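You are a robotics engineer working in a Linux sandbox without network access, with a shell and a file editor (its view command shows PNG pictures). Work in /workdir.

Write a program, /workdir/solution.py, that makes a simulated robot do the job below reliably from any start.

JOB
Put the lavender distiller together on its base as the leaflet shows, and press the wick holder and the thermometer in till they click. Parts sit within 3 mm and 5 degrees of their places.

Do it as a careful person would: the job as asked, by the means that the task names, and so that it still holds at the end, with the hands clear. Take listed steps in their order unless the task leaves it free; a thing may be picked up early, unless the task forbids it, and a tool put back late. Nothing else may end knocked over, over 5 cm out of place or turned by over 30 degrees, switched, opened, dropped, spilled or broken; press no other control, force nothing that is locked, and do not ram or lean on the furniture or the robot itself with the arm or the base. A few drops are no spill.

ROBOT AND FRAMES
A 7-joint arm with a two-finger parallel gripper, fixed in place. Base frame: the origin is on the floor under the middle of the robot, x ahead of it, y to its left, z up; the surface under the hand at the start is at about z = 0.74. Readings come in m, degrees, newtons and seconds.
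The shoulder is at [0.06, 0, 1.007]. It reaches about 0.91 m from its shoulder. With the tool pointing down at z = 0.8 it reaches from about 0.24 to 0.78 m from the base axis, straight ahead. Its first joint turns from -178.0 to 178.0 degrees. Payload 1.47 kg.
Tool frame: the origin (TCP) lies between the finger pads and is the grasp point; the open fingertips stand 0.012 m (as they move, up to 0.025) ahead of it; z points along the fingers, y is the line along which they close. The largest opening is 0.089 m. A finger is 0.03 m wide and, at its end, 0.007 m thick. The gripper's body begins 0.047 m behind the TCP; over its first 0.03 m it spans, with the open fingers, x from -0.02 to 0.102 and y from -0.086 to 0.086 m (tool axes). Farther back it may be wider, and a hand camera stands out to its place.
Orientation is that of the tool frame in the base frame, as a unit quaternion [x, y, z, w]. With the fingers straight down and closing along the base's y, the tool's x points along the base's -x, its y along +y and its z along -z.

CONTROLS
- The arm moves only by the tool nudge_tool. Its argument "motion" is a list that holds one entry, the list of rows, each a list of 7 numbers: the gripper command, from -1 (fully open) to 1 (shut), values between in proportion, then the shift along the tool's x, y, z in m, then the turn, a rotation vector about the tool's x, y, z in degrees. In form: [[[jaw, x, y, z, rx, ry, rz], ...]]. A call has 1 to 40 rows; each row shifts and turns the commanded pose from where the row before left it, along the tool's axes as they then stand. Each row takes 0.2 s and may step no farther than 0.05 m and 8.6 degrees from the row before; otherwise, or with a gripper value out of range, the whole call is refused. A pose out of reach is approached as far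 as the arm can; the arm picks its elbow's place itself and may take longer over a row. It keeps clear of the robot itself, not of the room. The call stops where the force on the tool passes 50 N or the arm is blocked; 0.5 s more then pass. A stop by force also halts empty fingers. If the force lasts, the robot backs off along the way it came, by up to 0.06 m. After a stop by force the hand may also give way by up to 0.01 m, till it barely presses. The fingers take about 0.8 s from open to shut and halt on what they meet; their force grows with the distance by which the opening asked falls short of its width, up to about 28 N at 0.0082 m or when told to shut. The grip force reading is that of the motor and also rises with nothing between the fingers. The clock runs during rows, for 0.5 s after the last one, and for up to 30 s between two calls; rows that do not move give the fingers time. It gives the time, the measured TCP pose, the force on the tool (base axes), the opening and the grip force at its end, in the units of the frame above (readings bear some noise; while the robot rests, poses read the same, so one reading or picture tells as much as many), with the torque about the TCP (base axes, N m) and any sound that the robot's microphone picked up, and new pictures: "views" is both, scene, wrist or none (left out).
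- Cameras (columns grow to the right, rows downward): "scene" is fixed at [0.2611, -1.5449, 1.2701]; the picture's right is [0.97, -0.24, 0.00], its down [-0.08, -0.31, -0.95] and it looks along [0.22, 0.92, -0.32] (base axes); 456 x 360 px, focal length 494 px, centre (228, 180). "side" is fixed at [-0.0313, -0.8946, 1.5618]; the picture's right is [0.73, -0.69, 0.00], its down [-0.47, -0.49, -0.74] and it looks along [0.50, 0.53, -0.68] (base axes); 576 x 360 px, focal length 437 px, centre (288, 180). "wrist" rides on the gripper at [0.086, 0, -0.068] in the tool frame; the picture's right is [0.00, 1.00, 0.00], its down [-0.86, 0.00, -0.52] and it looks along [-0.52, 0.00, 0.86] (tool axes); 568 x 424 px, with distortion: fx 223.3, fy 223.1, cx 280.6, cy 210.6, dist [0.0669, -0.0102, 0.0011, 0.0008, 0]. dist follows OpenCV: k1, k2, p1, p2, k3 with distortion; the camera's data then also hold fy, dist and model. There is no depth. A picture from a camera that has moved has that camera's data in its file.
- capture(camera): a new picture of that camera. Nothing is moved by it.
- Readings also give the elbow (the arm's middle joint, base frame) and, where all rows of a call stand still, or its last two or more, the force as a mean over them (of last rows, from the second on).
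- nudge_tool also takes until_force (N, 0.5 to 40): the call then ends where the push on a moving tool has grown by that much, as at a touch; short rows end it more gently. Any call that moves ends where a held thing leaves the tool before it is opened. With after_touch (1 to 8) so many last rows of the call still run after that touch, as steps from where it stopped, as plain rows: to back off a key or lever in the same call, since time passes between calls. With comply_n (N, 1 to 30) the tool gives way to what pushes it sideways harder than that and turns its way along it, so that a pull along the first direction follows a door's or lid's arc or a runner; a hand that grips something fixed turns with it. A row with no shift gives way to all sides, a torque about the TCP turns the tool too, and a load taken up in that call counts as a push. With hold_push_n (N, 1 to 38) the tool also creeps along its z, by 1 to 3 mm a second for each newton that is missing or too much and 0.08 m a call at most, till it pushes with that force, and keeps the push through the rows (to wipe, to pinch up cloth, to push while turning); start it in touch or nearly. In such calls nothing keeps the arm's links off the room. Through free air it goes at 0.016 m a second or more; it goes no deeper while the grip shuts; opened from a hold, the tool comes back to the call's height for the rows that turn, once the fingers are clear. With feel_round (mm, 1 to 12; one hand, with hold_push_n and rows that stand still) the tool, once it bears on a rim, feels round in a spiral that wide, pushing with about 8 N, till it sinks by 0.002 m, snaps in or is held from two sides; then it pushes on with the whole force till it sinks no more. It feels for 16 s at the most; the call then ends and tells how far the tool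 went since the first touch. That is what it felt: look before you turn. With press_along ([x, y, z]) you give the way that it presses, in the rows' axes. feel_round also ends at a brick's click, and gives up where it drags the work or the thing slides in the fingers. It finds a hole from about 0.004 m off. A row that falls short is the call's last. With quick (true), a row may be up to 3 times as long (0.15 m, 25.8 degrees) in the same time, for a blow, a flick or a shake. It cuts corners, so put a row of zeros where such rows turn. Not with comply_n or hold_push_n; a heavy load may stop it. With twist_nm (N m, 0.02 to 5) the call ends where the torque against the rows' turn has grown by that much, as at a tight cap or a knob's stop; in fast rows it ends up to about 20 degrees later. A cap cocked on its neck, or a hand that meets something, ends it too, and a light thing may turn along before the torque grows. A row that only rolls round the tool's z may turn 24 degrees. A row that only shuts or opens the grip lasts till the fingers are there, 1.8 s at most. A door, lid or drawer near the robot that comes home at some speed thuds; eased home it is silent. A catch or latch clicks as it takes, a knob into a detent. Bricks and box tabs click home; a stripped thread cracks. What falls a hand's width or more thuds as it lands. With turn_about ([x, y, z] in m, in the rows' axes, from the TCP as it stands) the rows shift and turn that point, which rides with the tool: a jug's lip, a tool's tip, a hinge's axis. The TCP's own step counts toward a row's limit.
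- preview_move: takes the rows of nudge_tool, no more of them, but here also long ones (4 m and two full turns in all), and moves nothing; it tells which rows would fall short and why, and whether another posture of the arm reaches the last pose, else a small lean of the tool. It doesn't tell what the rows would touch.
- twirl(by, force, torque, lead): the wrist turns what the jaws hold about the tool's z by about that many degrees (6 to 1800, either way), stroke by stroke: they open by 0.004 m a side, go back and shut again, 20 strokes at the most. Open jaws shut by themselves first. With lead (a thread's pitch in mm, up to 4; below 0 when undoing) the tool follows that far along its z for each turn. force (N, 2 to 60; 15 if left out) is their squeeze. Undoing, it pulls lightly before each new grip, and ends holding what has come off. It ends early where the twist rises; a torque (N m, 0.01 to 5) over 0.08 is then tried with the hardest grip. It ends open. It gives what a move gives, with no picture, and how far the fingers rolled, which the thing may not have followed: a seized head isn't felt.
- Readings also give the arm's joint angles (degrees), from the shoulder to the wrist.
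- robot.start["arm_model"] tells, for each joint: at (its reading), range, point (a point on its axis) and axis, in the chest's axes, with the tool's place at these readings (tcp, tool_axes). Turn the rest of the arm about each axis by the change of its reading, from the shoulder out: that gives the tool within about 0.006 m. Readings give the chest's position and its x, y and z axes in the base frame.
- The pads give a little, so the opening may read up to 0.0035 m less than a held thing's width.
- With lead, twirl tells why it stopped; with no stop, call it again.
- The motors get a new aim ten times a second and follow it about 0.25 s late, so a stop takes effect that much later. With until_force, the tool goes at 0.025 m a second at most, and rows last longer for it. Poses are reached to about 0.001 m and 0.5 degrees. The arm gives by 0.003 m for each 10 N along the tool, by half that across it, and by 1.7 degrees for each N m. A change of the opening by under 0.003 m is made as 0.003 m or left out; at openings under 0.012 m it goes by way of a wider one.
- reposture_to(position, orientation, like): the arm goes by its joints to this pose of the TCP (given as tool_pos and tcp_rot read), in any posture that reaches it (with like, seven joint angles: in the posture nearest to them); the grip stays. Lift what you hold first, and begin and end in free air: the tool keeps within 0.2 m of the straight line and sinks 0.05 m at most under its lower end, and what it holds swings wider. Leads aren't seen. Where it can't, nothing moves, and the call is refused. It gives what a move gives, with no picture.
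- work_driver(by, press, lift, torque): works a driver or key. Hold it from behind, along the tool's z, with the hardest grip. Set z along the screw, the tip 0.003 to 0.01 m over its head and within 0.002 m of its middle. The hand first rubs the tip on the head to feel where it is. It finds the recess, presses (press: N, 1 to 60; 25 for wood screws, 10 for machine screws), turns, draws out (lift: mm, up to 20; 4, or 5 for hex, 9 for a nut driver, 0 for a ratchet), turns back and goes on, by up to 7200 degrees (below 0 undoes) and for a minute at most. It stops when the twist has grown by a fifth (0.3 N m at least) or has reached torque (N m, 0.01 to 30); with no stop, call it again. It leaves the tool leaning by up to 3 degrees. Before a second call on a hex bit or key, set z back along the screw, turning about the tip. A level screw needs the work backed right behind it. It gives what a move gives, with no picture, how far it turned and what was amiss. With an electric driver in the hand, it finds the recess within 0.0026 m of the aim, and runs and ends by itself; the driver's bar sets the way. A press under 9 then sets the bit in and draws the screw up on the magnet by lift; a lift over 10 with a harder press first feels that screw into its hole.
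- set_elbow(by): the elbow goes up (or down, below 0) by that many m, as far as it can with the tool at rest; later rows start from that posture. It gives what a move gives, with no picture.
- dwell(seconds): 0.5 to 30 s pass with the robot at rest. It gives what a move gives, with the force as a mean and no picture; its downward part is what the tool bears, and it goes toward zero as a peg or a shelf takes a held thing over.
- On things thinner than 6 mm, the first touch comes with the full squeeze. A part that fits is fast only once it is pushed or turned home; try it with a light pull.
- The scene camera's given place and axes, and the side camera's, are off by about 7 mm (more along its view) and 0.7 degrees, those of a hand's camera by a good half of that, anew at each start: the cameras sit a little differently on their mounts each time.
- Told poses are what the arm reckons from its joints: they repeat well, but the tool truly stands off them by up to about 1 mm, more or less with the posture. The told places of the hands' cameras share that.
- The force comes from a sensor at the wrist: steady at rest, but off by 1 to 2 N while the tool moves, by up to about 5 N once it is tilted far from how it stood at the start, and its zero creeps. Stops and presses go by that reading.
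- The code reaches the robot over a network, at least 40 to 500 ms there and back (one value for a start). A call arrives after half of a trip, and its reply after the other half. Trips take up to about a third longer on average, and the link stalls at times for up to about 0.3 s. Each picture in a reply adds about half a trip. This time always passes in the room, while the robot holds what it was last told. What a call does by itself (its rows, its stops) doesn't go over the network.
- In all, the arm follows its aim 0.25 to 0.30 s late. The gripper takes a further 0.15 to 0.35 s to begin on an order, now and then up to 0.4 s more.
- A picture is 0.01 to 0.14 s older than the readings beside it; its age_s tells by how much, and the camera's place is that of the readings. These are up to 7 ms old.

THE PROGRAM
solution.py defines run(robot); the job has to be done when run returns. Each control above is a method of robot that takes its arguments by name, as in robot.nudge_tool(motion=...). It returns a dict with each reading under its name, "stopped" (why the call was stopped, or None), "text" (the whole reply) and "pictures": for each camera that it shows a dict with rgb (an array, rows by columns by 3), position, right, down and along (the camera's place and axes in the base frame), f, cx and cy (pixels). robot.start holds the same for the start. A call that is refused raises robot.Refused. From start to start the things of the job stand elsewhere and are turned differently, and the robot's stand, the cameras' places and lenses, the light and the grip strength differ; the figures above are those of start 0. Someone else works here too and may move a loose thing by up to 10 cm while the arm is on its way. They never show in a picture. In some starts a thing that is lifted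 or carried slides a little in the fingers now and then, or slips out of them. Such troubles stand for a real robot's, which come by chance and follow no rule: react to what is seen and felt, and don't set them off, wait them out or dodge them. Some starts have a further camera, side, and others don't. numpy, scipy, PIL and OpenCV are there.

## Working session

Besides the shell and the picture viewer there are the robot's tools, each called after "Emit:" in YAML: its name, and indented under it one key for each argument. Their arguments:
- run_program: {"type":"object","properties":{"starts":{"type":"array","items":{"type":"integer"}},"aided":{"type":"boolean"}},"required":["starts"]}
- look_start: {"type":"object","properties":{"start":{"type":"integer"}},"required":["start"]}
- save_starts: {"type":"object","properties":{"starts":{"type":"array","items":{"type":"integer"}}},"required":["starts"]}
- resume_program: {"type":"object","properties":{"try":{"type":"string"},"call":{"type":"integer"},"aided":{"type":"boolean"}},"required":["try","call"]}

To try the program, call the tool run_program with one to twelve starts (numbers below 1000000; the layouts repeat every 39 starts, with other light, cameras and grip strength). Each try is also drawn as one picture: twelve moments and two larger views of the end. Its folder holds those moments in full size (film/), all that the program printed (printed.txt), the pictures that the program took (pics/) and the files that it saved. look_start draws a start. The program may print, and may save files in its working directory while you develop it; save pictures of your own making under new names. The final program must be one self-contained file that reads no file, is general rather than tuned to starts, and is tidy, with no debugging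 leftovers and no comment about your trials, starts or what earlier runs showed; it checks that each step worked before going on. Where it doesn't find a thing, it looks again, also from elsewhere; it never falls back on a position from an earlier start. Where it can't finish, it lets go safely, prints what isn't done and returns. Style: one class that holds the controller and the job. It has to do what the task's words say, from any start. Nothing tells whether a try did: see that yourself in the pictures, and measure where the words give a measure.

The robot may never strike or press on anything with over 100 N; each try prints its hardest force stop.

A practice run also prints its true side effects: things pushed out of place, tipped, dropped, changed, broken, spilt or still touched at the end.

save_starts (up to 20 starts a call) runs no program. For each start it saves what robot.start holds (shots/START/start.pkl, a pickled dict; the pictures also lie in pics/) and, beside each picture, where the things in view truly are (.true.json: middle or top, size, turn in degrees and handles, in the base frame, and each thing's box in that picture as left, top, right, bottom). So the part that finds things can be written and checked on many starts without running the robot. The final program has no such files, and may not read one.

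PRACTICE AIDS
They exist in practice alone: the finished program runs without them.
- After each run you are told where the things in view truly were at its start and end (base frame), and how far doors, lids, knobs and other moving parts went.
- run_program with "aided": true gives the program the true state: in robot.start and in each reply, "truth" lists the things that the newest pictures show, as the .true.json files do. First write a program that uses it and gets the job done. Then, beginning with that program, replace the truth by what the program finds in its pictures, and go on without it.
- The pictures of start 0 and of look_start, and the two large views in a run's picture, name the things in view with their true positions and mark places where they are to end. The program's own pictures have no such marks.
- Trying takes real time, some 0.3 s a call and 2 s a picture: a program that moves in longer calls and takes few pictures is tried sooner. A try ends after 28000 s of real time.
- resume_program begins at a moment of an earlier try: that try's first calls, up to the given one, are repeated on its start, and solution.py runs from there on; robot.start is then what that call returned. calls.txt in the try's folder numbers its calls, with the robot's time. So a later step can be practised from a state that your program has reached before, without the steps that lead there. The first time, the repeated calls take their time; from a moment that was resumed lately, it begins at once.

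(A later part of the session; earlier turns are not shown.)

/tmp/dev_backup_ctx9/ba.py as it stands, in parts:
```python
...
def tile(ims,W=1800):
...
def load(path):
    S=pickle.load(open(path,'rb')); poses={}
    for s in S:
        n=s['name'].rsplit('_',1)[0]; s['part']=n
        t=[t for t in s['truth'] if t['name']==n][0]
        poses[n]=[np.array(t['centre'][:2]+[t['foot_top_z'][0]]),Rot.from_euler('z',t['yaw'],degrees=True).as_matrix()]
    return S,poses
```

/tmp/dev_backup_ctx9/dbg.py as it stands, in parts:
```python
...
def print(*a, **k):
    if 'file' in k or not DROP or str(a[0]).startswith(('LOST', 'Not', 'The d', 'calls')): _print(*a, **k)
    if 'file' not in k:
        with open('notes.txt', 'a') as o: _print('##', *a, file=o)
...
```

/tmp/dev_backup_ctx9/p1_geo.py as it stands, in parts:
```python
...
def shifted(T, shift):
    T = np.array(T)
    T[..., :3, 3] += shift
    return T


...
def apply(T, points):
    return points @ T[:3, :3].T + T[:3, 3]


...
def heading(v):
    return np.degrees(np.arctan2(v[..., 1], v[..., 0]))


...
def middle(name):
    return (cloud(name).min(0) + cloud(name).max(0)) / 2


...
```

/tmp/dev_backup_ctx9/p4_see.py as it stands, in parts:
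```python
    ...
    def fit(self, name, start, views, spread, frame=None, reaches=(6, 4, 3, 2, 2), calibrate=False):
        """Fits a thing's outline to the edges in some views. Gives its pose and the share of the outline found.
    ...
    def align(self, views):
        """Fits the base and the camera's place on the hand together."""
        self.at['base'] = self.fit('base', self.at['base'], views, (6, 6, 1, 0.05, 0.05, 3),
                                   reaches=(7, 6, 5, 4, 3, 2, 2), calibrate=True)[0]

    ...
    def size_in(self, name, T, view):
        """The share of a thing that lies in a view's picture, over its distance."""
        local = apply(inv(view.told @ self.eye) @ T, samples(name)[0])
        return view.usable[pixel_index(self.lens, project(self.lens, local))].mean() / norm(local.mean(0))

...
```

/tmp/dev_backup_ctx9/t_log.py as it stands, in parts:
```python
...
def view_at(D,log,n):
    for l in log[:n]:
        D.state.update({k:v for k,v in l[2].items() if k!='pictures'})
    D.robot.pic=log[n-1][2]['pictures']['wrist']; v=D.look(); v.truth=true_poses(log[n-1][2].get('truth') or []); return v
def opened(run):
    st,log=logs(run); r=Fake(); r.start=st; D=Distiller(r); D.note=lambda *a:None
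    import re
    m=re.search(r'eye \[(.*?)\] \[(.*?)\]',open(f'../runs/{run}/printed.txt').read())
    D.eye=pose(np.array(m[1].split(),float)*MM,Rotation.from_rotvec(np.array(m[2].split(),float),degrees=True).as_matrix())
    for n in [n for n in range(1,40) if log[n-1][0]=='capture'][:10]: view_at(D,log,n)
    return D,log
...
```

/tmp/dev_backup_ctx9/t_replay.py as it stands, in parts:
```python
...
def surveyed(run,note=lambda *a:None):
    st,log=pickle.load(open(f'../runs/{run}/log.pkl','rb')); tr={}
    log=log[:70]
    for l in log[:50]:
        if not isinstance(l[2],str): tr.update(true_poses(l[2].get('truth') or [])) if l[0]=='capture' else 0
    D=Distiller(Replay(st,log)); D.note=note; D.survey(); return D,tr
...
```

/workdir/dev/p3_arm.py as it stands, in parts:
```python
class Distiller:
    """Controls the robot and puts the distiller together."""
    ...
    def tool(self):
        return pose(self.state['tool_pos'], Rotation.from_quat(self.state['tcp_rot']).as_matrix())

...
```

```bash
cd /workdir/dev; cat p5_find.py; cat p2_job.py | sed -n 1,130p
```

```text
    # ------------------------------------------------------------ finding things

    def paint(self, name, T, view, most=np.inf):
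        """Pixels that a thing covers in a view (flat indices, thinned to about most), their materials and weight."""
        camera = view.told @ self.eye
        pixels = np.flatnonzero(cover(self.lens, [apply(inv(camera) @ T, cloud(name, 0.008))], 2) & view.usable)
        weight = int(len(pixels) / most) + 1
        pixels = np.random.default_rng(0).permutation(pixels)[::weight]
        stuff = cast(SHAPES[name], T, camera[:3, 3], self.lens.rays.reshape(-1, 3)[pixels] @ camera[:3, :3].T)[1]
        return pixels[stuff > 0], stuff[stuff > 0], weight

    def explain(self, view, name, T):
        """Takes a known thing out of a view's evidence. Bare wood and slate stay, as a ground for other things."""
        pixels, stuff, _ = self.paint(name, T, view)
        painted = np.zeros(view.usable.shape, int)
        painted.flat[pixels] = stuff
        view.telling &= ~grown(painted > MATERIALS.index('slate'), 8 if name == 'leaflet' else 2).ravel()
        for material in (MATERIALS.index('wood'), MATERIALS.index('slate')):
            pixels = grown(painted == material, 2).ravel()
            view.ground[pixels] = np.maximum(view.ground[pixels], view.belief[pixels, material])

    def sift(self, view, known, size):
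        """Marks the pixels of a view that can tell of things up to a size, other than the known ones."""
        camera = view.told @ self.eye
        rays = self.lens.rays @ camera[:3, :3].T
        hits = camera[:3, 3] + rays * (TABLE - camera[2, 3]) / np.minimum(rays[..., 2:], -1e-3)
        on_table = grown(self.ground, int(size < 0.04))[cells(hits, 5)]
        view.telling, view.ground = (view.usable & on_table).ravel(), np.float32(view.belief[:, 0])
        for name, T in {**known, **view.load}.items():
            self.explain(view, name, T)
        radius = 1.2 * size * self.lens.f[0] / (camera[2, 3] - TABLE)
        cores = clearance(view.ground.reshape(on_table.shape) > -1) > radius
        view.telling &= (clearance(cores) > radius + 3).ravel()

    def evidence(self, name, T, views):
        """How much the colours in some views speak for a thing at T: in all, and for each of its pixels."""
        total, count = 0.0, 0
        for view in views:
            if self.size_in(name, T, view) > 0:
                pixels, stuff, weight = self.paint(name, T, view, 1000)
                total += weight * (view.belief[pixels, stuff] - view.ground[pixels]) @ view.telling[pixels]
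                count += weight * view.telling[pixels].sum()
        return total, total / (count + 30)

    def volume(self, views, area):
        """A grid over some cells of the table, with what the sifted views tell of each material at each point."""
        covered = np.argwhere(area)
        low, high = (covered.min(0) - 5) * 5 * CELL + CORNER, (covered.max(0) + 5) * 5 * CELL + CORNER
        ticks = [np.arange(*axis, dtype='f4') for axis in zip([*low, TABLE + 0.004], [*high, TABLE + 0.135], VOXEL)]
        points = np.stack(np.meshgrid(*ticks, indexing='ij'), -1)
        total, weights = np.zeros((*points.shape[:3], len(MATERIALS)), 'f4'), np.full(points.shape[:3], 3, 'f4')
        for view in views:
            back, telling = np.float32(inv(view.told @ self.eye)), view.belief - view.ground[:, None]
            for k in np.array_split(np.arange(len(points)), 12):
                local = apply(back, points[k])
                pixels = np.ravel_multi_index(pixel_index(self.lens, project(self.lens, local)), view.usable.shape)
                weight = view.telling[pixels] / (np.einsum('...i,...i', local, local) + 0.02)
                total[k] += telling[pixels] * weight[..., None]
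                weights[k] += weight
        total /= weights[..., None]
        feet = points[:, :, 0] - UP * 0.004
        if 'base' in self.at:
            board = SHAPES['base'][0].points[1]
            feet[(np.abs(apply(inv(self.at['base']), feet)) < board).all(2), 2] += board[2]
        i, j = np.nonzero(grown(total[:, :, :4].max((2, 3)) > 0.3, 12) & grown(area, 1)[cells(feet, 5)])
        seeds = np.ravel_multi_index((i, j, np.where(feet[i, j, 2] > TABLE + 0.008, 2, 0), 0 * i), total.shape)
        return SimpleNamespace(values=total.ravel(), strides=np.array(total.strides[:3]) // total.itemsize,
                               seeds=seeds, feet=feet[i, j])

    @staticmethod
    def guesses(name, volume):
        """Poses of a thing at the few places where it fits a volume best, in every way in which it can rest."""
        (points, stuff), tables, places = samples(name), [], []
        for group in stances(name) if len(volume.seeds) else ():
            best, which = np.full(len(volume.seeds), -np.inf), np.zeros(len(volume.seeds), int)
            for k, T in enumerate(group):
                offsets = np.int64(np.floor(apply(T, points) / VOXEL + [0.5, 0.5, 0.01])) @ volume.strides + stuff
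                rough = volume.values.take(volume.seeds[:, None] + offsets[:16], mode='clip').mean(1)
                kept = np.flatnonzero(rough > 0)
                score = volume.values.take(volume.seeds[kept, None] + offsets, mode='clip').mean(1)
                which[kept[score > best[kept]]], best[kept] = k, np.maximum(best[kept], score)
            tables.append((group, best, which))
        overall = np.max([best for _, best, _ in tables] or [[0]], 0)
        while overall.max() > 0.2 and len(places) < 4:
            places.append(norm(volume.feet - volume.feet[overall.argmax()], axis=1) < max(0.03, 0.8 * extent(name)))
            overall[places[-1]] = 0
        for place, (group, best, which) in product(places, tables):
            k = np.where(place, best, 0).argmax()
            if place[k] and best[k] > 0:
                yield pose(volume.feet[k]) @ group[which[k]]

    def search(self, names, views, area, least_share=0.3):
        """Looks for things on some cells of the table, in rounds.

        Those that explain most of the views are accepted first, and a poor match only where no good one is left.
        """
        names, found = [name for name in names if name not in self.at], False
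        if not (names and views and area.any()):
            return
        for view in views:
            self.sift(view, self.at, max(map(extent, names)))
        queue = [(self.evidence(name, T, views)[0], name, T, None) for volume in [self.volume(views, area)]
                 for name in names for T in self.guesses(name, volume)]
        while queue:
            queue.sort(key=lambda entry: entry[0])
            promised, name, T, quality = queue.pop()
            least = 0.3 if name in TINY else 1.0
            if name in self.at or self.evidence(name, T, views)[1] < (-0.5 if name == 'stand' else least / 2):
                continue
            if quality is None:
                T = self.centred(name, T, views, np.geomspace(0.05, 0.004, 16)) if name == 'leaflet' else T
                T, quality = self.settle(name, T, views, 4)
                T, quality = self.loosened(name, T, quality, views) if name == 'stand' else (T, quality)
            total, each = self.evidence(name, T, views)
            trust = min(quality + 0.25, 1) if quality > 0.4 else quality / 100
            merit = total * trust * (1 if T[2, 2] > 0.9 else 0.85)
            doubts = sum(norm((T - other)[:2, 3]) < 0.02 for other in self.doubted[name])
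            self.note('guess', name, T, total, each, quality, merit)
            if each < least or quality < max(least_share, 0.4 * found, 0.45 * (doubts > 1)):
                continue
            if merit < 0.999 * promised:
                queue.append((merit, name, T, quality))
            else:
                self.at[name], found = T, True
                self.note('found', name, T, total, each, quality, merit)
                for view in views:
                    self.explain(view, name, T)
        if found:
            self.search(names, views, area, least_share)

    def centred(self, name, T, views, strides):
        """Moves a pose over the table, stride by stride, to where the colours speak most for it."""
        for stride in strides:
            moved = [shifted(T, polar(stride, a)) for a in range(0, 360, 60)]
            moved += [swung(T, T[:3, 3], 0, side * UP * stride / extent(name)) for side in (-1, 1) if name in FIXTURES]
            T = max([T, *moved], key=lambda other: self.evidence(name, other, views)[0])
        return T

    def identify(self, name, views):
        """Settles how a part rests, by trying every way. Tells whether it is there at all."""
        T, bulk, fits = self.at[name], cloud(name).mean(0), []
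        for view, other in product(views, set(STEPS) & set(self.at) - {name}):
            self.explain(view, other, self.at[other])
        foot = pose([*apply(T, bulk)[:2], apply(T, cloud(name))[:, 2].min()]) @ turn('z', heading(T[:3, 2]))
        others = [foot @ turn('z', a) @ shifted(rest, apply(rest, bulk) * [-1, -1, 0])
                  for rest in rests(name) if name not in SYMMETRY
                  for a in range(0, 360, 360 if abs(rest[2, 2]) > 0.99 else 24 if name in SMALL else 180)]
        rolled = [T @ turn('z', a) for a in (-30, -15, 15, 30) if name == 'stand' and abs(T[2, 2]) < 0.9]
        for start in [T, *rolled, *[self.centred(name, other, views, (0.006, 0.003)) for other in others]]:
            fitted, quality = self.settle(name, start, views, 3)
            likely = (start is T) + (name in TINY and abs(fitted[2, 2]) < 0.2)
            fits.append((quality + 0.1 * self.evidence(name, fitted, views)[1] + 0.04 * likely, fitted, quality))
        self.note('identify', name, fits)
        self.at[name] = self.loosened(name, *max(fits, key=lambda f: f[0])[1:], views)[0]
        return self.refine(name, views, 1.5)

    def sweep(self, distance, offset):
        """Views of the whole table, from two rings around the robot."""
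        views, margin = [], clearance(self.ground)
        for radius, lean, bearings in ((0.42, 12, range(-120, 91, 30)), (0.70, 35, range(100, -141, -30))):
            for bearing in bearings:
                point, beyond = [polar(r, bearing - offset, TABLE) + self.pivots[0] * [1, 1, 0]
                                 for r in (radius, max(radius, 0.55))]
                if margin[cells(beyond, 5)] < 6 or not self.ground.any():
                    views += self.views_of(point, [(distance, 0, lean), (distance, 0, lean + 12)], 1)
        return views

    def skirt(self):
        """Close views along the table's edge, from outside if possible. From within, the floor hides small things."""
        views, chosen, inside = [], [], clearance(~self.ground)
        rim = (np.argwhere((inside > 0) & (inside < 1.5)) + 0.5) * 5 * CELL + CORNER
        for point in sorted(np.insert(rim, 2, TABLE, axis=1), key=heading):
            if norm(point[:2]) < 0.85 and all(norm(point - other) > 0.16 for other in chosen):
                chosen.append(point)
                outward = heading(point - self.pivots[0])
                bearings = sorted(range(-120, 121, 30),
                                  key=lambda bearing: inside[cells(point + polar(0.09, outward + bearing), 5)])
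                views += self.views_of(point, product([0.24], bearings, (0, -15, 15, 30)), 1)
        return views

    def circle(self, point, distance):
        """Three views of a point: one from above and one from either side."""
        views = []
        for bearings, leans in (((0, 30, -30), (25, 35, 45, 10)), ((70, 40, 100), (-5, 10, 45, -25)),
                                ((-70, -40, -100), (-5, 10, 45, -25))):
            views += self.views_of(point, [(distance, bearing, lean) for lean in leans for bearing in bearings], 1)
        return views

    def search_all(self, views, area, least_share=0.3):
        for names in (FIXTURES, [name for name in STEPS if name not in SMALL], STEPS):
            self.search([name for name in names if name != self.load], views, area, least_share)

    def survey(self):
        """Finds the table and all that stands on it, and calibrates the camera."""
        views = []
        for distance, offset in ((0.48, 0), (0.52, 15)):
            if 'base' not in self.at:
                views += self.sweep(distance, offset)
                self.ground = table_top([view.picture for view in views])
                self.search(FIXTURES, views, self.ground, 0.15)
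        if 'base' not in self.at:
            raise Lost('the base is nowhere to be seen')
        self.align(views)
        self.search_all(views, self.ground)
        self.calibrate(views)
        if not all(name in self.at for name in STEPS):
            self.search_all(views + self.skirt(), self.ground, 0.2)
        self.examined = {name for name, T in self.at.items() if T[2, 2] > 0.9 and name not in (*TINY, 'funnel')}

    def lose(self, name, point):
        self.at.pop(name, None)
        self.examined.discard(name)
        self.missed[name] = np.array([*point[:2], TABLE])

    def doubt(self, name, reason):
        """Drops a sighting that may be false. One at the same spot has to be clearer from then on."""
        self.doubted[name].append(self.at[name])
        self.lose(name, self.at[name][:3, 3])
        raise Trouble(f'the {name} {reason}')

    def watch(self, view):
        """Checks in a view that the loose things around still stand where they did."""
        for name, T in list(self.at.items()):
            if name not in self.done and self.size_in(name, T, view) > 2.2 and self.evidence(name, T, [view])[1] < -1.2:
                self.note('gone', name, self.evidence(name, T, [view])[1])
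                self.lose(name, T[:3, 3])
        if self.missed:
            raise Trouble(f'the {" and the ".join(self.missed)} moved')

    def find(self, wanted):
        """Looks for things near where they were missed; for the wanted one and the base, all over the table."""
        self.update_maps()
        self.rise()
        self.set_fingers(OPEN)
        base_moved = 'base' not in self.at
        while self.missed:
            name, point = self.missed.popitem()
            if name not in self.at:
                around = np.zeros_like(self.ground)
                around[cells(point, 5)] = True
                views = self.circle(point, 0.45 if name == 'base' else 0.3)
                self.search_all(views, self.ground & (clearance(around) < 25), 0.28)
                if name == wanted and name not in self.at and not base_moved:
                    self.search_place(name, point)
                self.update_maps()
        tours = partial(self.sweep, 0.44, 15), self.skirt, partial(self.sweep, 0.36, 0)
        for name, tour in product(('base', wanted), tours):
            if name not in self.at:
                self.search_all(tour(), self.ground, 0.2)
                self.update_maps()
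        if 'base' not in self.at:
            raise Lost('the base is nowhere to be seen')
        if base_moved:
            self.refine('base', self.circle(apply(self.at['base'], middle('base')), 0.36), 2)
            self.at.update({name: self.at['base'] @ T for name, T in self.done.items()})
        if wanted not in self.at:
            raise Lost(f'the {wanted} is nowhere to be seen')

    def search_place(self, name, point):
        """Looks whether a part that was missed at a point sits in its own place, or is caught on a rim above that."""
        goal = self.goal(name)
        if norm(goal[:2, 3] - point[:2]) < 0.2:
            views = self.circle(apply(goal, middle(name)), 0.24)
            starts = raised([goal] * (len(STEPS[name].rims) + 1), [0, *STEPS[name].rims])
            fits = [self.loosened(name, *self.settle(name, start, views, 4), views) for start in starts]
            T, quality = max(fits, key=lambda f: f[1])
            self.note('place', name, T, quality, self.evidence(name, T, views)[1], goal)
            if quality > 0.45 and self.evidence(name, T, views)[1] > 0.3:
                self.at[name] = T
                self.examined.add(name)


# ---------------------------------------------------------------- the job (mm, in the base's frame)

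def step(x, z, rims, *guides, click=None):
    """A part's place, the heights above it at which the part may catch on a rim, and the openings that guide it.

    A guide is another part, a point of that part, and the point of this part that belongs over it.
    """
    return SimpleNamespace(place=pose(np.array([x, 0, z]) * MM), rims=np.multiply(rims, MM), click=click,
                           guides=[(on, np.multiply(at, MM), np.multiply(own, MM)) for on, at, own in guides])


def onto(name, x=0, z=0):
    return name, (x, 0, z), (0, 0, 0)


def snap_fit(pushes, face, gap):
    """The pushes (N) that a part takes while held, and the face and the gap for the fingertips to press it by."""
    return SimpleNamespace(pushes=pushes, face=face * MM, gap=gap * MM)


STEPS = {
    'burner': step(-75, 16, [5], onto('base', x=-75)),
    'flask': step(75, 16, [5], onto('base', x=75)),
    'wick holder': step(-75, 37, [8.5], onto('burner', z=29), click=snap_fit((), 17.6, 10)),
    'funnel': step(75, 60, [11], onto('flask', z=56)),
    'pot': step(-75, 66, [6], onto('base', x=-75)),
    'stand': step(75, 16, [12], onto('base', x=75)),
    'sieve': step(-75, 138.7, [12], onto('pot', z=85)),
    'bucket': step(75, 112, [5], onto('stand', z=102)),
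    'column': step(-75, 142, [9], onto('pot', z=85)),
    'worm': step(75, 99, [18], onto('bucket', z=8)),
    'basket': step(-75, 166, [12, 50], onto('column', z=72)),
    'lid': step(75, 184.3, [5.5, 30], onto('worm', z=115)),
    'helmet': step(-75, 205.2, [9], onto('column', z=72)),
    'swan neck': step(0, 200.2, [14], ('helmet', (0, 0, 70), (-75, 0, 0)), ('worm', (0, 0, 115), (75, 0, 0))),
    'thermometer': step(25.5, 280.5, [10], onto('swan neck', x=25.5, z=90), click=snap_fit((18, 26), 51.5, 0)),
}
FIXTURES = ('leaflet', 'base', 'rack', 'cradle')
SMALL = ('flask', 'funnel', 'sieve', 'wick holder', 'thermometer')
TINY = ('wick holder',)
IN_HOLDER = {'thermometer': 10 * MM, 'swan neck': 6 * MM}
SYMMETRY = {'stand': 3, 'swan neck': 1, 'base': 1, 'rack': 2, 'cradle': 1, 'leaflet': 1}
BY_WALL = ('stand', 'bucket')
TOP_HEAVY = ('worm', 'funnel', 'thermometer', 'swan neck')
TOPPLING = {'funnel': 95, 'sieve': 50, 'lid': 77}
TAKING, SNUG, LEAVING = 0.014, 0.007, 0.006
STRIDES = np.array([40, 40, 45, 45, 60, 60, 100])
FEELING = [polar(r * MM, 360 * k / n + 10 * r) for r, n in ((0, 1), (1.2, 6), (2.4, 9), (3.8, 12)) for k in range(n)]
SPINS = np.array([turn('z', a) for a in range(0, 360, 15)])


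@lru_cache(None)
def stances(name):
    """The poses in which a thing may be found around the origin, in groups that differ by a turn of under 180."""
    ways, groups = [grounded(name, np.eye(4))] if name in FIXTURES else rests(name), []
    on_rack = [raised(ways[1], SHAPES['rack'][0].points[1, 2])] if name == 'thermometer' else []
    leaning = [grounded(name, turn('y', tilt) @ turn('z', roll))
               for tilt, roll in product((32, 58, 88, 100, 118, 142), range(0, 120, 30)) if name == 'stand']
    for T in (raised(ways[0], IN_HOLDER.get(name, 0)), *ways[1:], *on_rack, *leaning):
        span = 360 / SYMMETRY.get(name, 360) if abs(T[2, 2]) > 0.99 else 360
        turns = np.arange(0, span, min(np.degrees(0.008 / extent(name)), 20))
        groups += np.array_split(np.array([turn('z', a) @ T for a in turns]), 1 + (span > 180))
    return groups


def zone(width, low, high, frame=np.eye(4), pitches=(-90, *range(-72, 73, 8), 90), cost=0.0, rolls=False, extra=()):
    """A stretch of a part that the fingers may take: its width, and its ends along the z of its frame.

    A style of holding it is the tool's pitch, and how far aside and how deep the stretch lies between the pads.
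    """
    anchor = max((low + high) / 2, high - 9)
    frame = frame @ pose(UP * anchor * MM)
    return SimpleNamespace(width=width * MM, line=(np.arange(low, high, 0.5) - anchor) * MM, cost=cost, firm=True,
                           styles=[*product(pitches, (0, -4, 4, -7, 7, -10, 10), (2.5, 4, 6, 9, 12, 18)), *extra],
                           frames=frame @ SPINS if rolls else SPINS @ frame)


def belly(width, low, high):
    """Grips from any side on a wide stretch of a part, for when it has fallen over."""
    return SimpleNamespace(width=width * MM, line=spaced(low - high, high - low, 1) / 2 * MM, cost=2.5, firm=True,
                           styles=list(product(range(-180, 180, 15), (0, -8, 8), (4, 11))),
                           frames=SPINS @ pose(UP * (low + high) / 2 * MM))


def underside(width, low, high):
    """Grips on a stretch from below, for when the part lies upside down."""
    return zone(width, -high, -low, turn('x', 180), cost=2.5)


def leg(radius, low, high):
    """Grips on any of three legs. The part swings in such a grip, so it can only be laid down from there."""
    stretch = belly(6, low, high)
    stretch.firm = False
    stretch.frames = np.array([turn('z', a) @ pose(polar(radius, 0, (low + high) / 2) * MM) @ spin
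                               for a in (90, 210, 330) for spin in SPINS[::3]])
    return stretch


def faces(inner, outer, low, high):
    """Grips on a ring by its two faces, between its three legs."""
    stretch = zone(high - low, inner, outer, pose(UP * (low + high) / 2 * MM) @ turn('x', 90), [0], cost=3)
    stretch.styles = [style for style in stretch.styles if style[1] == 0]
    stretch.frames = np.array([turn('z', a + b) @ stretch.frames[0]
                               for a in (0, 120, 240) for b in np.linspace(-27, 27, 8)])
    return stretch


def wall(inner, outer, low, high):
    """Grips across the rim of a hollow part. The inner finger bears with both its edges, evenly about the axis."""
    for side, pitch, under in product((-1, 1), range(-40, 41, 8), (6, 12, 18)):
        cos, sin, _ = polar(1, abs(pitch))
        front, back = -max(under - (high - low), 0) * sin / cos, -(under * sin + 30) / cos
        width = outer - np.sqrt(inner ** 2 - ((front - back) / 2) ** 2)
        ahead, below = (front + back) / 2 + 15 * cos, min((high - low) / 2, 9) - under - 15 * sin
        style = pitch, -np.sign(pitch) * (ahead * cos - below * sin), -(ahead * sin + below * cos)
        if under + 30 * sin < 34 * cos:
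            yield zone(width, low, high, pose((0, side * (outer - width / 2) * MM, 0)), (), extra=[style])


def slantwise(name, slant):
    """A grip right across a lying part, with the fingers closing at a slant to its section."""
    frame = turn('x', slant) @ turn('y', 90)
    points = apply(inv(frame), cloud(name))
    a, b = [points[np.abs(points[:, 1] - end(points[:, 1])) < 0.0002].mean(0) for end in (np.min, np.max)]
    stretch = zone((b - a)[1] / MM, -3, 3, frame @ pose((a + b) / 2 * [1, 1, 0]), range(-24, 25, 12), cost=2)
    stretch.styles = [style for style in stretch.styles if abs(style[1]) < 8]
    return stretch
```

```bash
cd /workdir/dev; cat > t_m4.py <<'EOF'
exec(open('t_log.py').read().split("if __name__")[0])
np.set_printoptions(precision=2)
tot={k:[] for k in 'ABC'}
for run in sys.argv[1:]:
    D,log=opened(run); notes,eye,ground=pickle.load(open(f'../runs/{run}/notes.pkl','rb')); D.ground=ground
    ncal=int([l for l in open(f'../runs/{run}/notes.txt') if ' refine ' in l][0].split()[0])
    P=[];R=[];st={}
    for l in log:
        st.update({k:v for k,v in l[2].items() if k!='pictures'})
        if l[0]=='capture': P.append(np.array(l[2]['pictures']['wrist']['position'])-st['tool_pos']); R.append(Rotation.from_quat(st['tcp_rot']).as_matrix())
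    P=np.array(P);R=np.array(R)
    A=np.concatenate([R,np.tile(np.eye(3),(len(R),1,1))],2).reshape(-1,6); x=np.linalg.lstsq(A,P.ravel(),rcond=None)[0]
    mount=D.mount.copy(); mount[:3,3]=x[:3]
    def variant(v,k):
        if not hasattr(v,'t0'): v.t0,v.tool0=v.told,v.tool
        v.told={'A':v.t0,'B':v.tool0@mount,'C':shifted(v.t0,-x[3:])}[k]; v.tool=v.told@inv(mount) if k=='C' else v.tool0
    cal=[view_at(D,log,n) for n in range(1,ncal+1) if log[n-1][0]=='capture']; eyes={}
    for k in 'ABC':
        D.at=dict(notes[0][4]); D.eye=eye
        for v in cal: variant(v,k)
        D.align(cal); D.align(cal); eyes[k]=D.eye
    del cal
    res={k:[] for k in 'ABC'}; first=False
    for n,what,name,a,at in notes:
        if what=='plan': first=True
        if what!='load' or not first: continue
        first=False
        D.load,D.held,D.grasp,D.at=name,a[0],a[5],dict(at); v=view_at(D,log,n)
        for k in 'ABC':
            variant(v,k); D.eye=eyes[k]; tool=v.tool; start=tool@D.held
            T,q=D.fit(name,start,[v],(.4,.2,.6,.3,.4,1),tool,(3,2,2)); T2,q2=D.fit(name,start,[v],(3,3,3,.3,.4,1),tool,(5,4,3,2,2))
            res[k].append([q,q2,*((apply(T2,middle(name))-apply(start,middle(name)))@tool[:3,:3]*1e3)]); tot[k].append(res[k][-1])
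    print(run,ncal,'d',x[3:]*1e3,*[f'\n  {k} q %.3f free %.3f'%tuple(np.mean(res[k],0)[:2])+f' shift {np.median(res[k],0)[2:]} eye {eyes[k][:3,3]*1e3} {Rotation.from_matrix(eyes[k][:3,:3]).as_rotvec(degrees=True)}' for k in 'ABC'],flush=True)
print({k:np.mean(tot[k],0)[:2] for k in tot})
EOF
export OMP_NUM_THREADS=1; (python3 t_m4.py 026_start129 026_start10 026_start11 026_start118 026_start13 > /tmp/a.txt 2>&1 &  python3 t_m4.py 026_start139 026_start141 026_start5 026_start74 026_start9 > /tmp/b.txt 2>&1; wait); cat /tmp/a.txt /tmp/b.txt
```

```text
026_start129 33 d [ 0.    1.23 -0.67] 
  A q 0.601 free 0.656 shift [ 0.07 -0.46 -0.32] eye [-0.26  3.7   2.85] [-0.01  0.29 -0.09] 
  B q 0.541 free 0.638 shift [ 0.15  0.14 -0.32] eye [-0.27  3.44  3.17] [-0.04  0.2  -0.12] 
  C q 0.499 free 0.621 shift [-0.11  0.32 -0.43] eye [-0.25  3.7   2.86] [-0.01  0.29 -0.09]
026_start10 35 d [-0.41 -0.88 -0.68] 
  A q 0.626 free 0.677 shift [ 0.37  0.43 -0.25] eye [-0.4   2.45  3.52] [-0.33 -0.37  0.16] 
  B q 0.631 free 0.682 shift [ 0.04  0.35 -0.14] eye [0.24 2.95 3.79] [-0.23 -0.53  0.15] 
  C q 0.633 free 0.679 shift [ 0.35  0.02 -0.28] eye [-0.39  2.44  3.53] [-0.33 -0.37  0.16]
026_start11 33 d [ 0.24  0.78 -0.52] 
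  A q 0.637 free 0.694 shift [-0.28  0.03  0.28] eye [ 3.1   4.33 -2.4 ] [-0.31 -0.02  0.08] 
  B q 0.604 free 0.673 shift [-0.19  0.02 -0.41] eye [ 2.88  4.31 -2.47] [-0.32  0.07  0.14] 
  C q 0.612 free 0.671 shift [-0.21  0.05 -0.34] eye [ 3.09  4.32 -2.39] [-0.31 -0.02  0.08]
026_start118 35 d [-0.91 -0.74 -0.67] 
  A q 0.589 free 0.659 shift [-0.47 -0.21  0.23] eye [ 1.29 -5.26  5.16] [-0.42  0.52 -0.36] 
  B q 0.617 free 0.660 shift [ 0.41  0.09 -0.21] eye [ 1.32 -5.23  5.02] [-0.44  0.5  -0.41] 
  C q 0.617 free 0.661 shift [ 0.39  0.08 -0.04] eye [ 1.29 -5.28  5.17] [-0.42  0.52 -0.36]
026_start13 38 d [-0.11 -1.04 -0.62] 
  A q 0.662 free 0.734 shift [-0.07  0.78  0.28] eye [ 2.95 -0.82  3.64] [-0.14  0.01 -0.38] 
  B q 0.640 free 0.708 shift [-0.06 -0.18 -1.02] eye [ 2.37 -0.66  3.02] [-0.07  0.12 -0.28] 
  C q 0.676 free 0.711 shift [-0.34  0.19 -0.5 ] eye [ 2.95 -0.82  3.66] [-0.14  0.01 -0.38]
{'A': array([0.62, 0.68]), 'B': array([0.61, 0.67]), 'C': array([0.6 , 0.67])}
026_start139 34 d [ 0.8  -0.61 -0.69] 
  A q 0.644 free 0.702 shift [ 0.2   0.38 -0.19] eye [ 0.9  -1.44  1.75] [-0.13  0.43  0.31] 
  B q 0.651 free 0.686 shift [-0.42 -0.17 -0.47] eye [ 0.83 -1.36  2.08] [-0.25  0.33  0.33] 
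  C q 0.652 free 0.710 shift [-0.26  0.1  -0.46] eye [ 0.9  -1.45  1.77] [-0.13  0.43  0.31]
026_start141 35 d [ 1.17 -0.27 -0.66] 
  A q 0.594 free 0.666 shift [0.04 0.64 0.22] eye [ 0.28 -0.61  6.12] [-0.39  0.11 -0.12] 
  B q 0.617 free 0.680 shift [-1.05  0.19  0.36] eye [ 0.48 -0.72  7.04] [-0.41  0.07 -0.12] 
  C q 0.599 free 0.681 shift [-0.59  0.1  -0.42] eye [ 0.28 -0.62  6.14] [-0.39  0.11 -0.12]
026_start5 34 d [-0.94 -0.02 -0.46] 
  A q 0.638 free 0.704 shift [-0.55 -0.49  0.04] eye [ 4.5   0.95 -1.45] [0.17 0.06 0.33] 
  B q 0.682 free 0.705 shift [ 0.23  0.   -0.39] eye [ 4.47  0.94 -1.7 ] [ 0.16 -0.02  0.31] 
  C q 0.679 free 0.706 shift [ 0.13  0.21 -0.18] eye [ 4.5   0.94 -1.44] [0.17 0.06 0.33]
026_start74 32 d [ 0.68 -0.83 -0.64] 
  A q 0.623 free 0.671 shift [ 0.11  0.27 -0.3 ] eye [ 0.32 -2.53 -1.29] [-0.35 -0.14 -0.02] 
  B q 0.604 free 0.668 shift [-0.03  0.09 -0.61] eye [ 0.77 -2.55 -1.22] [-0.4  -0.31 -0.09] 
  C q 0.609 free 0.668 shift [ 0.07 -0.02 -0.61] eye [ 0.32 -2.54 -1.27] [-0.35 -0.14 -0.02]
026_start9 35 d [ 0.43  0.7  -0.16] 
  A q 0.633 free 0.686 shift [ 0.35  0.18 -0.65] eye [ 0.85  4.13 -1.24] [-0.08 -0.09 -0.22] 
  B q 0.585 free 0.663 shift [-0.53 -0.03 -0.79] eye [ 0.24  4.6  -1.65] [-0.02  0.2  -0.13] 
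  C q 0.648 free 0.694 shift [-0.27 -0.07 -0.55] eye [ 0.85  4.13 -1.24] [-0.08 -0.09 -0.22]
{'A': array([0.63, 0.69]), 'B': array([0.63, 0.68]), 'C': array([0.64, 0.69])}
```

```bash
cd /workdir/dev; for s in 129 10 11 118 13 139 141 5 74 9; do echo -n "$s "; grep -o 'eye.*' ../runs/026_start$s/printed.txt; done; head -24 ../runs/026_start129/notes.txt; cat > t_cal.py <<'EOF'
exec(open('t_replay.py').read().split("if 't_replay'")[0])
np.set_printoptions(precision=2)
old=Distiller.align
def align(D,views):
    print(len(views),'views; sizes',np.array([D.size_in('base',D.at['base'],v) for v in views]))
    for k in range(5):
        T,q=D.fit('base', D.at['base'], views, (6, 6, 1, 0.05, 0.05, 3),reaches=(7, 6, 5, 4, 3, 2, 2), calibrate=True)
        print('  q %.3f'%q,'base',T[:3,3]*1e3,'%.2f'%heading(T[:3,0]),'eye',D.eye[:3,3]*1e3,Rotation.from_matrix(D.eye[:3,:3]).as_rotvec(degrees=True))
        D.at['base']=T
        if k==0: keep=T,D.eye
    D.at['base'],D.eye=keep
Distiller.align=align
for run in sys.argv[1:]:
    D,tr=surveyed(run); print(run,'true',tr['base'][:3,3]*1e3,heading(tr['base'][:3,0]))
EOF
export OMP_NUM_THREADS=1; python3 t_cal.py 026_start129
```

```text
129 eye [-1.8  3.9  3.6] [ 0.1  0.3 -0.2]
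10 eye [-0.4  2.6  3.7] [-0.3 -0.4  0.2]
11 eye [ 2.9  4.1 -2.2] [-0.3 -0.   0.1]
118 eye [ 1.3 -5.2  4.9] [-0.4  0.5 -0.4]
13 eye [ 2.9 -0.8  3.6] [-0.1  0.  -0.4]
139 eye [ 0.9 -1.3  1.7] [-0.1  0.4  0.3]
141 eye [ 0.2 -0.5  6. ] [-0.4  0.1 -0.1]
5 eye [ 4.5  1.  -1.4] [0.2 0.1 0.3]
74 eye [ 0.2 -2.5 -1.2] [-0.3 -0.1 -0. ]
9 eye [ 0.8  4.1 -1. ] [-0.1 -0.1 -0.2]
33 refine base moved [ 0.7 -1.5  0.7] [-0.2  0.2 -0.1] q 0.69 e 0.3 vs truth [0.1 2.8 0.2]
33 refine leaflet moved [-4.3 -2.9  0.9] [0.1 0.4 0.5] q 0.63 e 2.7
33 refine rack moved [-1.2 -3.6  0. ] [-0.4  0.   0.2] q 0.69 e 1.8
33 refine cradle moved [-2.5 -0.6 -0.3] [-0.  -0.1  0. ] q 0.67 e 0.5
33 refine pot moved [ 1.6 -1.9 -0.4] [-0.1  0.1 -0. ] q 0.66 e 3.0 vs truth [-2.3  3.1 -0.7]
33 refine bucket moved [ 0.5 -1.9 -0.3] [ 0.1  0.1 -0. ] q 0.58 e 2.4 vs truth [-0.5  4.  -0.8]
33 refine lid moved [ 0.2 -2.9  0. ] [-0.1 -0.1  0. ] q 0.78 e 0.0 vs truth [0.4 4.4 0.1]
33 refine column moved [ 2.3 -1.3 -0.9] [ 0.1  0.  -0. ] q 0.57 e 2.4 vs truth [-0.5  3.7 -1.3]
33 refine worm moved [ 0.7 -2.  -0.5] [ -0.1  -0.1 -47.3] q 0.64 e 0.9 vs truth [-0.7  3.6 -0.9]
33 refine basket moved [ 2.6 -0.7  0. ] [0.  0.1 0. ] q 0.73 e 2.5 vs truth [-1.9  3.1  0.1]
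33 refine stand moved [ 1.6 -1.4  0.3] [ 0.1 -0.1 -0.1] q 0.62 e 1.8 vs truth [ 0.4  6.4 -1.7]
33 refine swan neck moved [-0.1 -2.1 -0.2] [-0.  0.  0.] q 0.67 e 1.3 vs truth [-0.   3.7 -0.8]
33 refine burner moved [ 2.2 -1.7 -1. ] [ 0.   0.1 -0. ] q 0.67 e 3.1 vs truth [-1.4  2.9 -1.1]
33 refine helmet moved [ 2.9 -1.  -0.5] [-0.1  0.1 -0. ] q 0.64 e 2.2 vs truth [-3.1  4.1 -0.6]
33 refine sieve moved [ 2.5 -1.7 -0. ] [0. 0. 0.] q 0.63 e 1.7 vs truth [-1.6  2.7  0. ]
33 refine flask moved [ 0.  -3.2  0.1] [-0. -0.  0.] q 0.52 e 1.6 vs truth [1.  5.4 0.1]
33 refine funnel moved [ 1.3 -1.  -0.1] [ 0. -0. -0.] q 0.58 e 1.5 vs truth [-0.3  1.6 -0.2]
33 refine thermometer moved [ 1.3 -1.5  0. ] [ 0. -0.  0.] q 0.78 e 2.6 vs truth [ 0.2  3.5 -0.1]
33 refine wick holder moved [ 2.  -0.9 -0.5] [-0.5  1.3 -0.7] q 0.54 e 0.8 vs truth [-1.1  2.8 -0.4]
33 plan burner True cost 1.8 lean 0 [ 57.   5.   0. 119.   0.  55.  -3.]
39 refine burner moved [-0.2 -0.3 -0. ] [ 0.  -0.1 -0. ] q 0.76 e 3.2 vs truth [-1.5  2.6 -1.1]
41 refine burner moved [-0.6 -0.   0.3] [ 0.1 -0.  -0. ] q 0.63 e 3.0 vs truth [-2.1  2.5 -0.8]
43 width burner 16.8 of 18.0
45 load burner moved [-0.1  0.   0.1] q 0.30 alt [-0.4  0.   2. ] [ 0.  -0.1 -0. ] q 0.31  vs truth [ 0.6 -0.5  0.9] tilt 0.1/0.0
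9 views; sizes [1.01 1.14 1.25 0.77 0.08 1.72 2.17 1.71 0.  ]
  q 0.776 base [563.55 465.48 739.81] 45.55 eye [-4.2   3.95  3.32] [ 0.06  0.31 -0.45]
  q 0.776 base [563.51 465.54 739.53] 45.55 eye [-4.27  3.82  3.51] [ 0.06  0.32 -0.45]
  q 0.776 base [563.51 465.53 739.43] 45.55 eye [-4.27  3.71  3.57] [ 0.04  0.32 -0.45]
  q 0.776 base [563.48 465.51 739.39] 45.55 eye [-4.25  3.65  3.57] [ 0.03  0.32 -0.45]
  q 0.777 base [563.44 465.49 739.39] 45.54 eye [-4.25  3.59  3.56] [ 0.02  0.32 -0.46]
14 views; sizes [1.02 1.13 1.25 0.78 0.07 1.71 2.19 1.74 0.   3.99 3.86 3.92 3.77 3.96]
  q 0.644 base [565.39 463.17 739.52] 45.40 eye [-1.81  3.91  3.56] [ 0.06  0.3  -0.22]
  q 0.766 base [566.52 461.41 740.48] 45.18 eye [-0.29  3.59  3.  ] [-0.02  0.29 -0.08]
  q 0.767 base [566.49 461.34 740.64] 45.18 eye [-0.27  3.71  2.85] [-0.01  0.29 -0.08]
  q 0.767 base [566.49 461.32 740.66] 45.18 eye [-0.26  3.72  2.82] [-0.01  0.29 -0.09]
  q 0.767 base [566.49 461.31 740.65] 45.18 eye [-0.26  3.72  2.83] [-0.01  0.29 -0.09]
026_start129 true [566. 459. 740.] 45.00000000000001
```

```bash
cd /workdir/dev; cat ed.py; grep -n worm ../runs/026_start118/notes.txt | cut -c1-220 | head -50
```

```text
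def sub(f,a,b,n=1):
    s=open(f).read(); assert s.count(a)>=1,(f,a); open(f,'w').write(s.replace(a,b) if n==0 else s.replace(a,b,n))
def method(f,name,new):
    s=open(f).read(); i=s.index('    def %s('%name); j=s.find('\n    def ',i+5); k=s.find('\n    # ----',i); m=s.find('\n    @',i); e=s.find('\n\ndef ',i)
    j=min([x for x in (j,k,m,e) if x>0] or [len(s)])
    open(f,'w').write(s[:i]+new.strip('\n')+'\n'+s[j:] if new.strip() else s[:i]+s[j+1:])
9:35 refine worm moved [ 1.1 -0.6 -2.7] [-13.6 -14.8   0.2] q 0.66 e 2.6 vs truth [-1.  -1.3 -0.6]
20:35 plan worm False cost 0.8 lean 4 [ 55.   7.   0. 119.  -5.  54.  13.]
21:40 refine worm moved [-0.3  0.1 -1.3] [ 9.2  8.4 -0.1] q 0.67 e 2.7 vs truth [-1.3 -1.3 -1.5]
22:42 refine worm moved [ 0.1 -0.1  0.1] [-0.4 -0.5 -0.1] q 0.69 e 2.8 vs truth [-1.1 -1.5 -1.3]
23:44 width worm 53.1 of 54.2
24:47 load worm moved [ 0.4 -0.1 -0.5] q 0.56 alt [ 0.6 -0.2 -1.8] [-0.  -0.2  0.2] q 0.63  vs truth [-2.1  0.5  1.5] tilt 89.6/90.0
25:50 load worm moved [-0.3 -0.3  0.4] q 0.62 alt [-0.2 -0.  -0.2] [0.1 0.1 0.2] q 0.61  vs truth [-1.2  0.3  1. ] tilt 89.7/90.0
26:52 sink worm [-0.3 -0.  -1.4] [-0.3, 0.0, 0.1] [0.03, -0.06, 0.01]
27:57 refine worm moved [ 0.4 -2.8 -1.4] [27.5  7.2  1.3] q 0.34 e 1.4 vs truth [-3.1  6.9 -1. ]
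154:295 identify worm 0.95 tilt 90 off 89; 0.63 tilt 90 off 89; 0.35 tilt 0 off 89;
155:295 refine worm moved [-0.  -0.3 -0.6] [-5.1 -1.5  0.1] q 0.65 e 2.7 vs truth [-0.1 -0.5 -2.3]
156:295 plan worm True cost 0.9 lean 42 [79. 43.  0. 71. 40. 84. 51.]
157:299 refine worm moved [-1.4 -0.3  0.1] [15.7  3.9  0.1] q 0.66 e 3.0 vs truth [-1.5 -0.8 -2. ]
158:301 refine worm moved [-0.2  0.2  0.2] [ 0.3  0.3 -0.1] q 0.18 e 1.3 vs truth [-94.7 -20.7  -2. ]
159:## the worm is not where it was
160:311 found worm 25202 e 3.0 q 0.60 at [  2.8 611.8] tilt 90 vs truth [ 0.4 -2.4 -0.8] tilt 89
161:320 identify worm 0.98 tilt 90 off 90; 0.66 tilt 90 off 88; 0.29 tilt 0 off 89;
162:320 refine worm moved [ 0.  -0.1 -0.4] [-1.5 -0.4  0.1] q 0.66 e 2.8 vs truth [ 0.2 -0.9 -1.8]
163:320 plan worm True cost 1.0 lean 43 [71. 47.  0. 64. 40. 87. 46.]
164:324 refine worm moved [-1.2 -0.1 -0.2] [22.3  4.2  0. ] q 0.71 e 3.1 vs truth [-1.  -1.  -1.6]
165:326 refine worm moved [ 0.5 -0.1  0.4] [ 0.6  0.1 -0. ] q 0.56 e 2.5 vs truth [-0.5 -1.1 -1.2]
166:328 width worm 20.8 of 20.6
167:330 load worm moved [-0.3  0.  -0.3] q 0.57 alt [ 3.9 -0.1  3.7] [0.1 3.8 0.1] q 0.50  vs truth [-0.5  0.4  1.4] tilt 89.7/90.0
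168:335 load worm moved [-0.4  0.1 -0. ] q 0.43 alt [ 6.4 -0.3  4.9] [0.1 4.6 0.1] q 0.51  vs truth [-0.5  0.4  1. ] tilt 0.5/0.0
169:335 swung worm [14.  13.8  3.8] [ 7.7 -7.8 -0. ] q 0.43 -> 0.59
172:337 sink worm [ 0.1  1.  14.8] [0.6, 0.4, 0.3] [0.11, 0.04, 0.05]
173:339 load worm moved [-0.  -0.3 -0.3] q 0.49 alt [-6.5  0.4 -4.3] [-0.2 -4.8 -0.1] q 0.51  vs truth [10.6  0.7 11.2] tilt 0.3/20.0
174:339 swung worm [-27.4 -27.    9.3] [-15.8  16.1   0. ] q 0.49 -> 0.56
175:340 sink worm [-0.1  0.4 15.4] [0.7, 0.4, 0.1] [0.14, 0.02, 0.07]
176:342 sink worm [ 0.6  0.4 15.3] [0.4, 0.0, 0.4] [0.12, 0.06, 0.05]
177:344 sink worm [ 0.1  0.3 15.1] [0.5, 0.3, -0.1] [0.09, 0.05, 0.05]
178:346 sink worm [-0.   0.1 14.6] [0.5, 0.2, 0.0] [0.13, 0.08, 0.07]
179:348 sink worm [-0.3  0.8 14.8] [0.3, 0.6, 0.2] [0.13, 0.0, 0.03]
180:350 sink worm [-0.3  0.4 15.1] [0.6, 1.1, 0.1] [0.21, 0.05, 0.07]
181:352 sink worm [-0.6  0.7 15.3] [0.6, 0.8, 0.0] [0.19, 0.01, 0.08]
182:354 load worm moved [-0.1 -0.2  0.1] q 0.46 alt [-4.1  0.3 -3.8] [-0.1 -3.  -0.1] q 0.52  vs truth [11.   0.4 11.5] tilt 0.5/20.0
183:354 swung worm [-27.3 -26.7   9.2] [-15.8  16.2   0. ] q 0.46 -> 0.56
184:355 sink worm [-0.5  0.1 14.9] [0.5, 0.2, 0.2] [0.11, 0.08, 0.06]
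185:357 sink worm [ 0.7  0.1 14.9] [0.8, -0.3, 0.2] [0.11, 0.09, 0.08]
186:359 sink worm [ 0.2  0.5 14.6] [0.6, -0.1, 0.1] [0.06, 0.07, 0.06]
187:361 sink worm [-0.6 -0.1 13.9] [0.4, 0.6, -0.2] [0.18, 0.11, 0.05]
188:363 sink worm [-0.5  0.6 13.9] [0.4, 0.9, 0.3] [0.14, 0.01, 0.04]
189:365 sink worm [-0.2  1.  14.3] [0.6, 0.8, 0.3] [0.12, 0.06, 0.06]
190:367 sink worm [-0.3  0.8 14.8] [0.4, 0.9, 0.4] [0.13, 0.06, 0.05]
191:369 load worm moved [-0.4 -0.3 -0.3] q 0.50 alt [-0.4 -0.5 -1.2] [ 0.2 -0.6  0.2] q 0.50  vs truth [10.5  0.4 11.6] tilt 0.7/21.0
192:369 swung worm [-27.4 -27.3   9. ] [-16.1  16.2   0.1] q 0.50 -> 0.64
193:## the worm turned in the fingers
194:373 load worm moved [-0.6  0.1 -0.8] q 0.24 alt [4.  0.1 6.9] [0.  4.7 0. ] q 0.63 SLID vs truth [-0.8  0.4 -3.8] tilt 89.8/85.0
195:375 sink worm [-0.3  0.3  0.3] [0.7, 0.1, 0.6] [0.01, 0.13, -0.02]
196:380 refine worm moved [-2.8  0.5 -0.6] [-3.8 -0.8  0. ] q 0.65 e 2.8 vs truth [-0.6 -0.6 -0.8]
```

```bash
cd /workdir/dev; grep -n worm ../runs/026_start139/notes.txt | cut -c1-220 | head -50; grep -n "worm" p1_geo.py p2_job.py
```

```text
10:34 refine worm moved [-0.3  0.4 -0.8] [155.1  22.1  -1.3] q 0.74 e 2.9 vs truth [-0.3  0.8 -0.9]
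20:34 plan worm False cost 0.8 lean 3 [ -7.  -6.   0. 136.  -5.  50. -12.]
21:39 refine worm moved [ 0.4 -1.  -0.2] [-17.   -2.3   0.1] q 0.72 e 2.7 vs truth [ 0.  -0.2 -1.3]
22:41 refine worm moved [0.  0.1 0.2] [ 7.9  1.2 -0.2] q 0.71 e 2.9 vs truth [ 0.1 -0.2 -1.1]
23:43 width worm 52.8 of 54.2
24:45 load worm moved [0.4 0.1 0.1] q 0.56 alt [ 0.6  0.1 -0.4] [0.1 0.6 0. ] q 0.58  vs truth [-0.4 -0.   0.9] tilt 90.3/90.0
25:48 load worm moved [-0.2 -0.   0.3] q 0.59 alt [-0.4 -0.   0.5] [-0.   0.5 -0. ] q 0.68  vs truth [ 0.1 -0.9  0.9] tilt 90.2/90.0
26:50 sink worm [-0.2  0.2 -1.6] [0.4, -0.2, 0.0] [0.06, 0.05, 0.02]
27:55 refine worm moved [ 0.4 -1.  -2.3] [-4.   5.9  0.2] q 0.72 e 2.8 vs truth [ 0.5 -0.9 -0.6]
154:299 identify worm 1.04 tilt 90 off 90; 0.75 tilt 89 off 89; 0.37 tilt 0 off 90;
155:299 refine worm moved [-0.1 -0.  -0.5] [-0.   0.1 -0. ] q 0.73 e 2.7 vs truth [ 0.  -0.9 -2.1]
156:299 plan worm True cost 0.9 lean 42 [ 77.  40.   0.  74. -30.  97. -49.]
157:304 refine worm moved [ 0.  -0.5 -0.9] [-6.5 10.1  0. ] q 0.73 e 3.0 vs truth [ 0.1 -1.3 -1.9]
158:306 refine worm moved [ 0.6 -0.   0.3] [-0.5  0.6  0. ] q 0.65 e 2.7 vs truth [ 0.7 -1.4 -1.6]
159:308 width worm 20.9 of 20.6
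160:310 load worm moved [-0.5  0.5 -0.6] q 0.54 alt [-0.8  0.2 -1.4] [-0.1 -0.7 -0.1] q 0.60  vs truth [0.4 0.4 1.5] tilt 89.4/90.0
161:316 load worm moved [ 0.4  0.2 -0.6] q 0.52 alt [-2.2 -0.1 -6.5] [ 0.  -3.2  0. ] q 0.58  vs truth [1.3 0.  0.8] tilt 0.3/1.0
164:318 sink worm [ 0.7 -0.6  1. ] [3.4, -1.4, 1.5] [0.14, 0.4, 0.08]
165:322 placed worm free [ 0.  -0.7  3.5] tilt 0.7 q 0.59 true [ 74.7   1.1 100. ] tilt 0.0 seen [75.5 -0.1 99. ]
166:322 refine worm moved [ 0.3 -0.   0.3] [-0.2 -0.4  2.2] q 0.54 e 2.9 vs truth [ 0.8 -1.  -0.7]
185:356 refine worm moved [-0.   0.4  0. ] [ 0. -0.  0.] q 0.44 e 2.2 vs truth [ 0.7 -0.6 -0.7]
208:396 refine worm moved [-0.1 -0.2  0. ] [ 0.1 -0.   0.1] q 0.83 e 0.7 vs truth [ 0.6  0.1 -0.7]
234:440 inspect worm e 1.1 q 0.78 [-0.1  0.4 -0.3] True
p1_geo.py:157:    'worm': [lathe('copper 0,0 3.5,0 3.5,18 brass 13.2,18 13.2,21.2 0,21.2'),
p2_job.py:33:    'worm': step(75, 99, [18], onto('bucket', z=8)),
p2_job.py:35:    'lid': step(75, 184.3, [5.5, 30], onto('worm', z=115)),
p2_job.py:37:    'swan neck': step(0, 200.2, [14], ('helmet', (0, 0, 70), (-75, 0, 0)), ('worm', (0, 0, 115), (75, 0, 0))),
p2_job.py:46:TOP_HEAVY = ('worm', 'funnel', 'thermometer', 'swan neck')
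p2_job.py:144:    'worm': [zone(20.6, 98, 115), zone(54.2, 32, 62, pitches=[-90, -70, 70, 90])],
```

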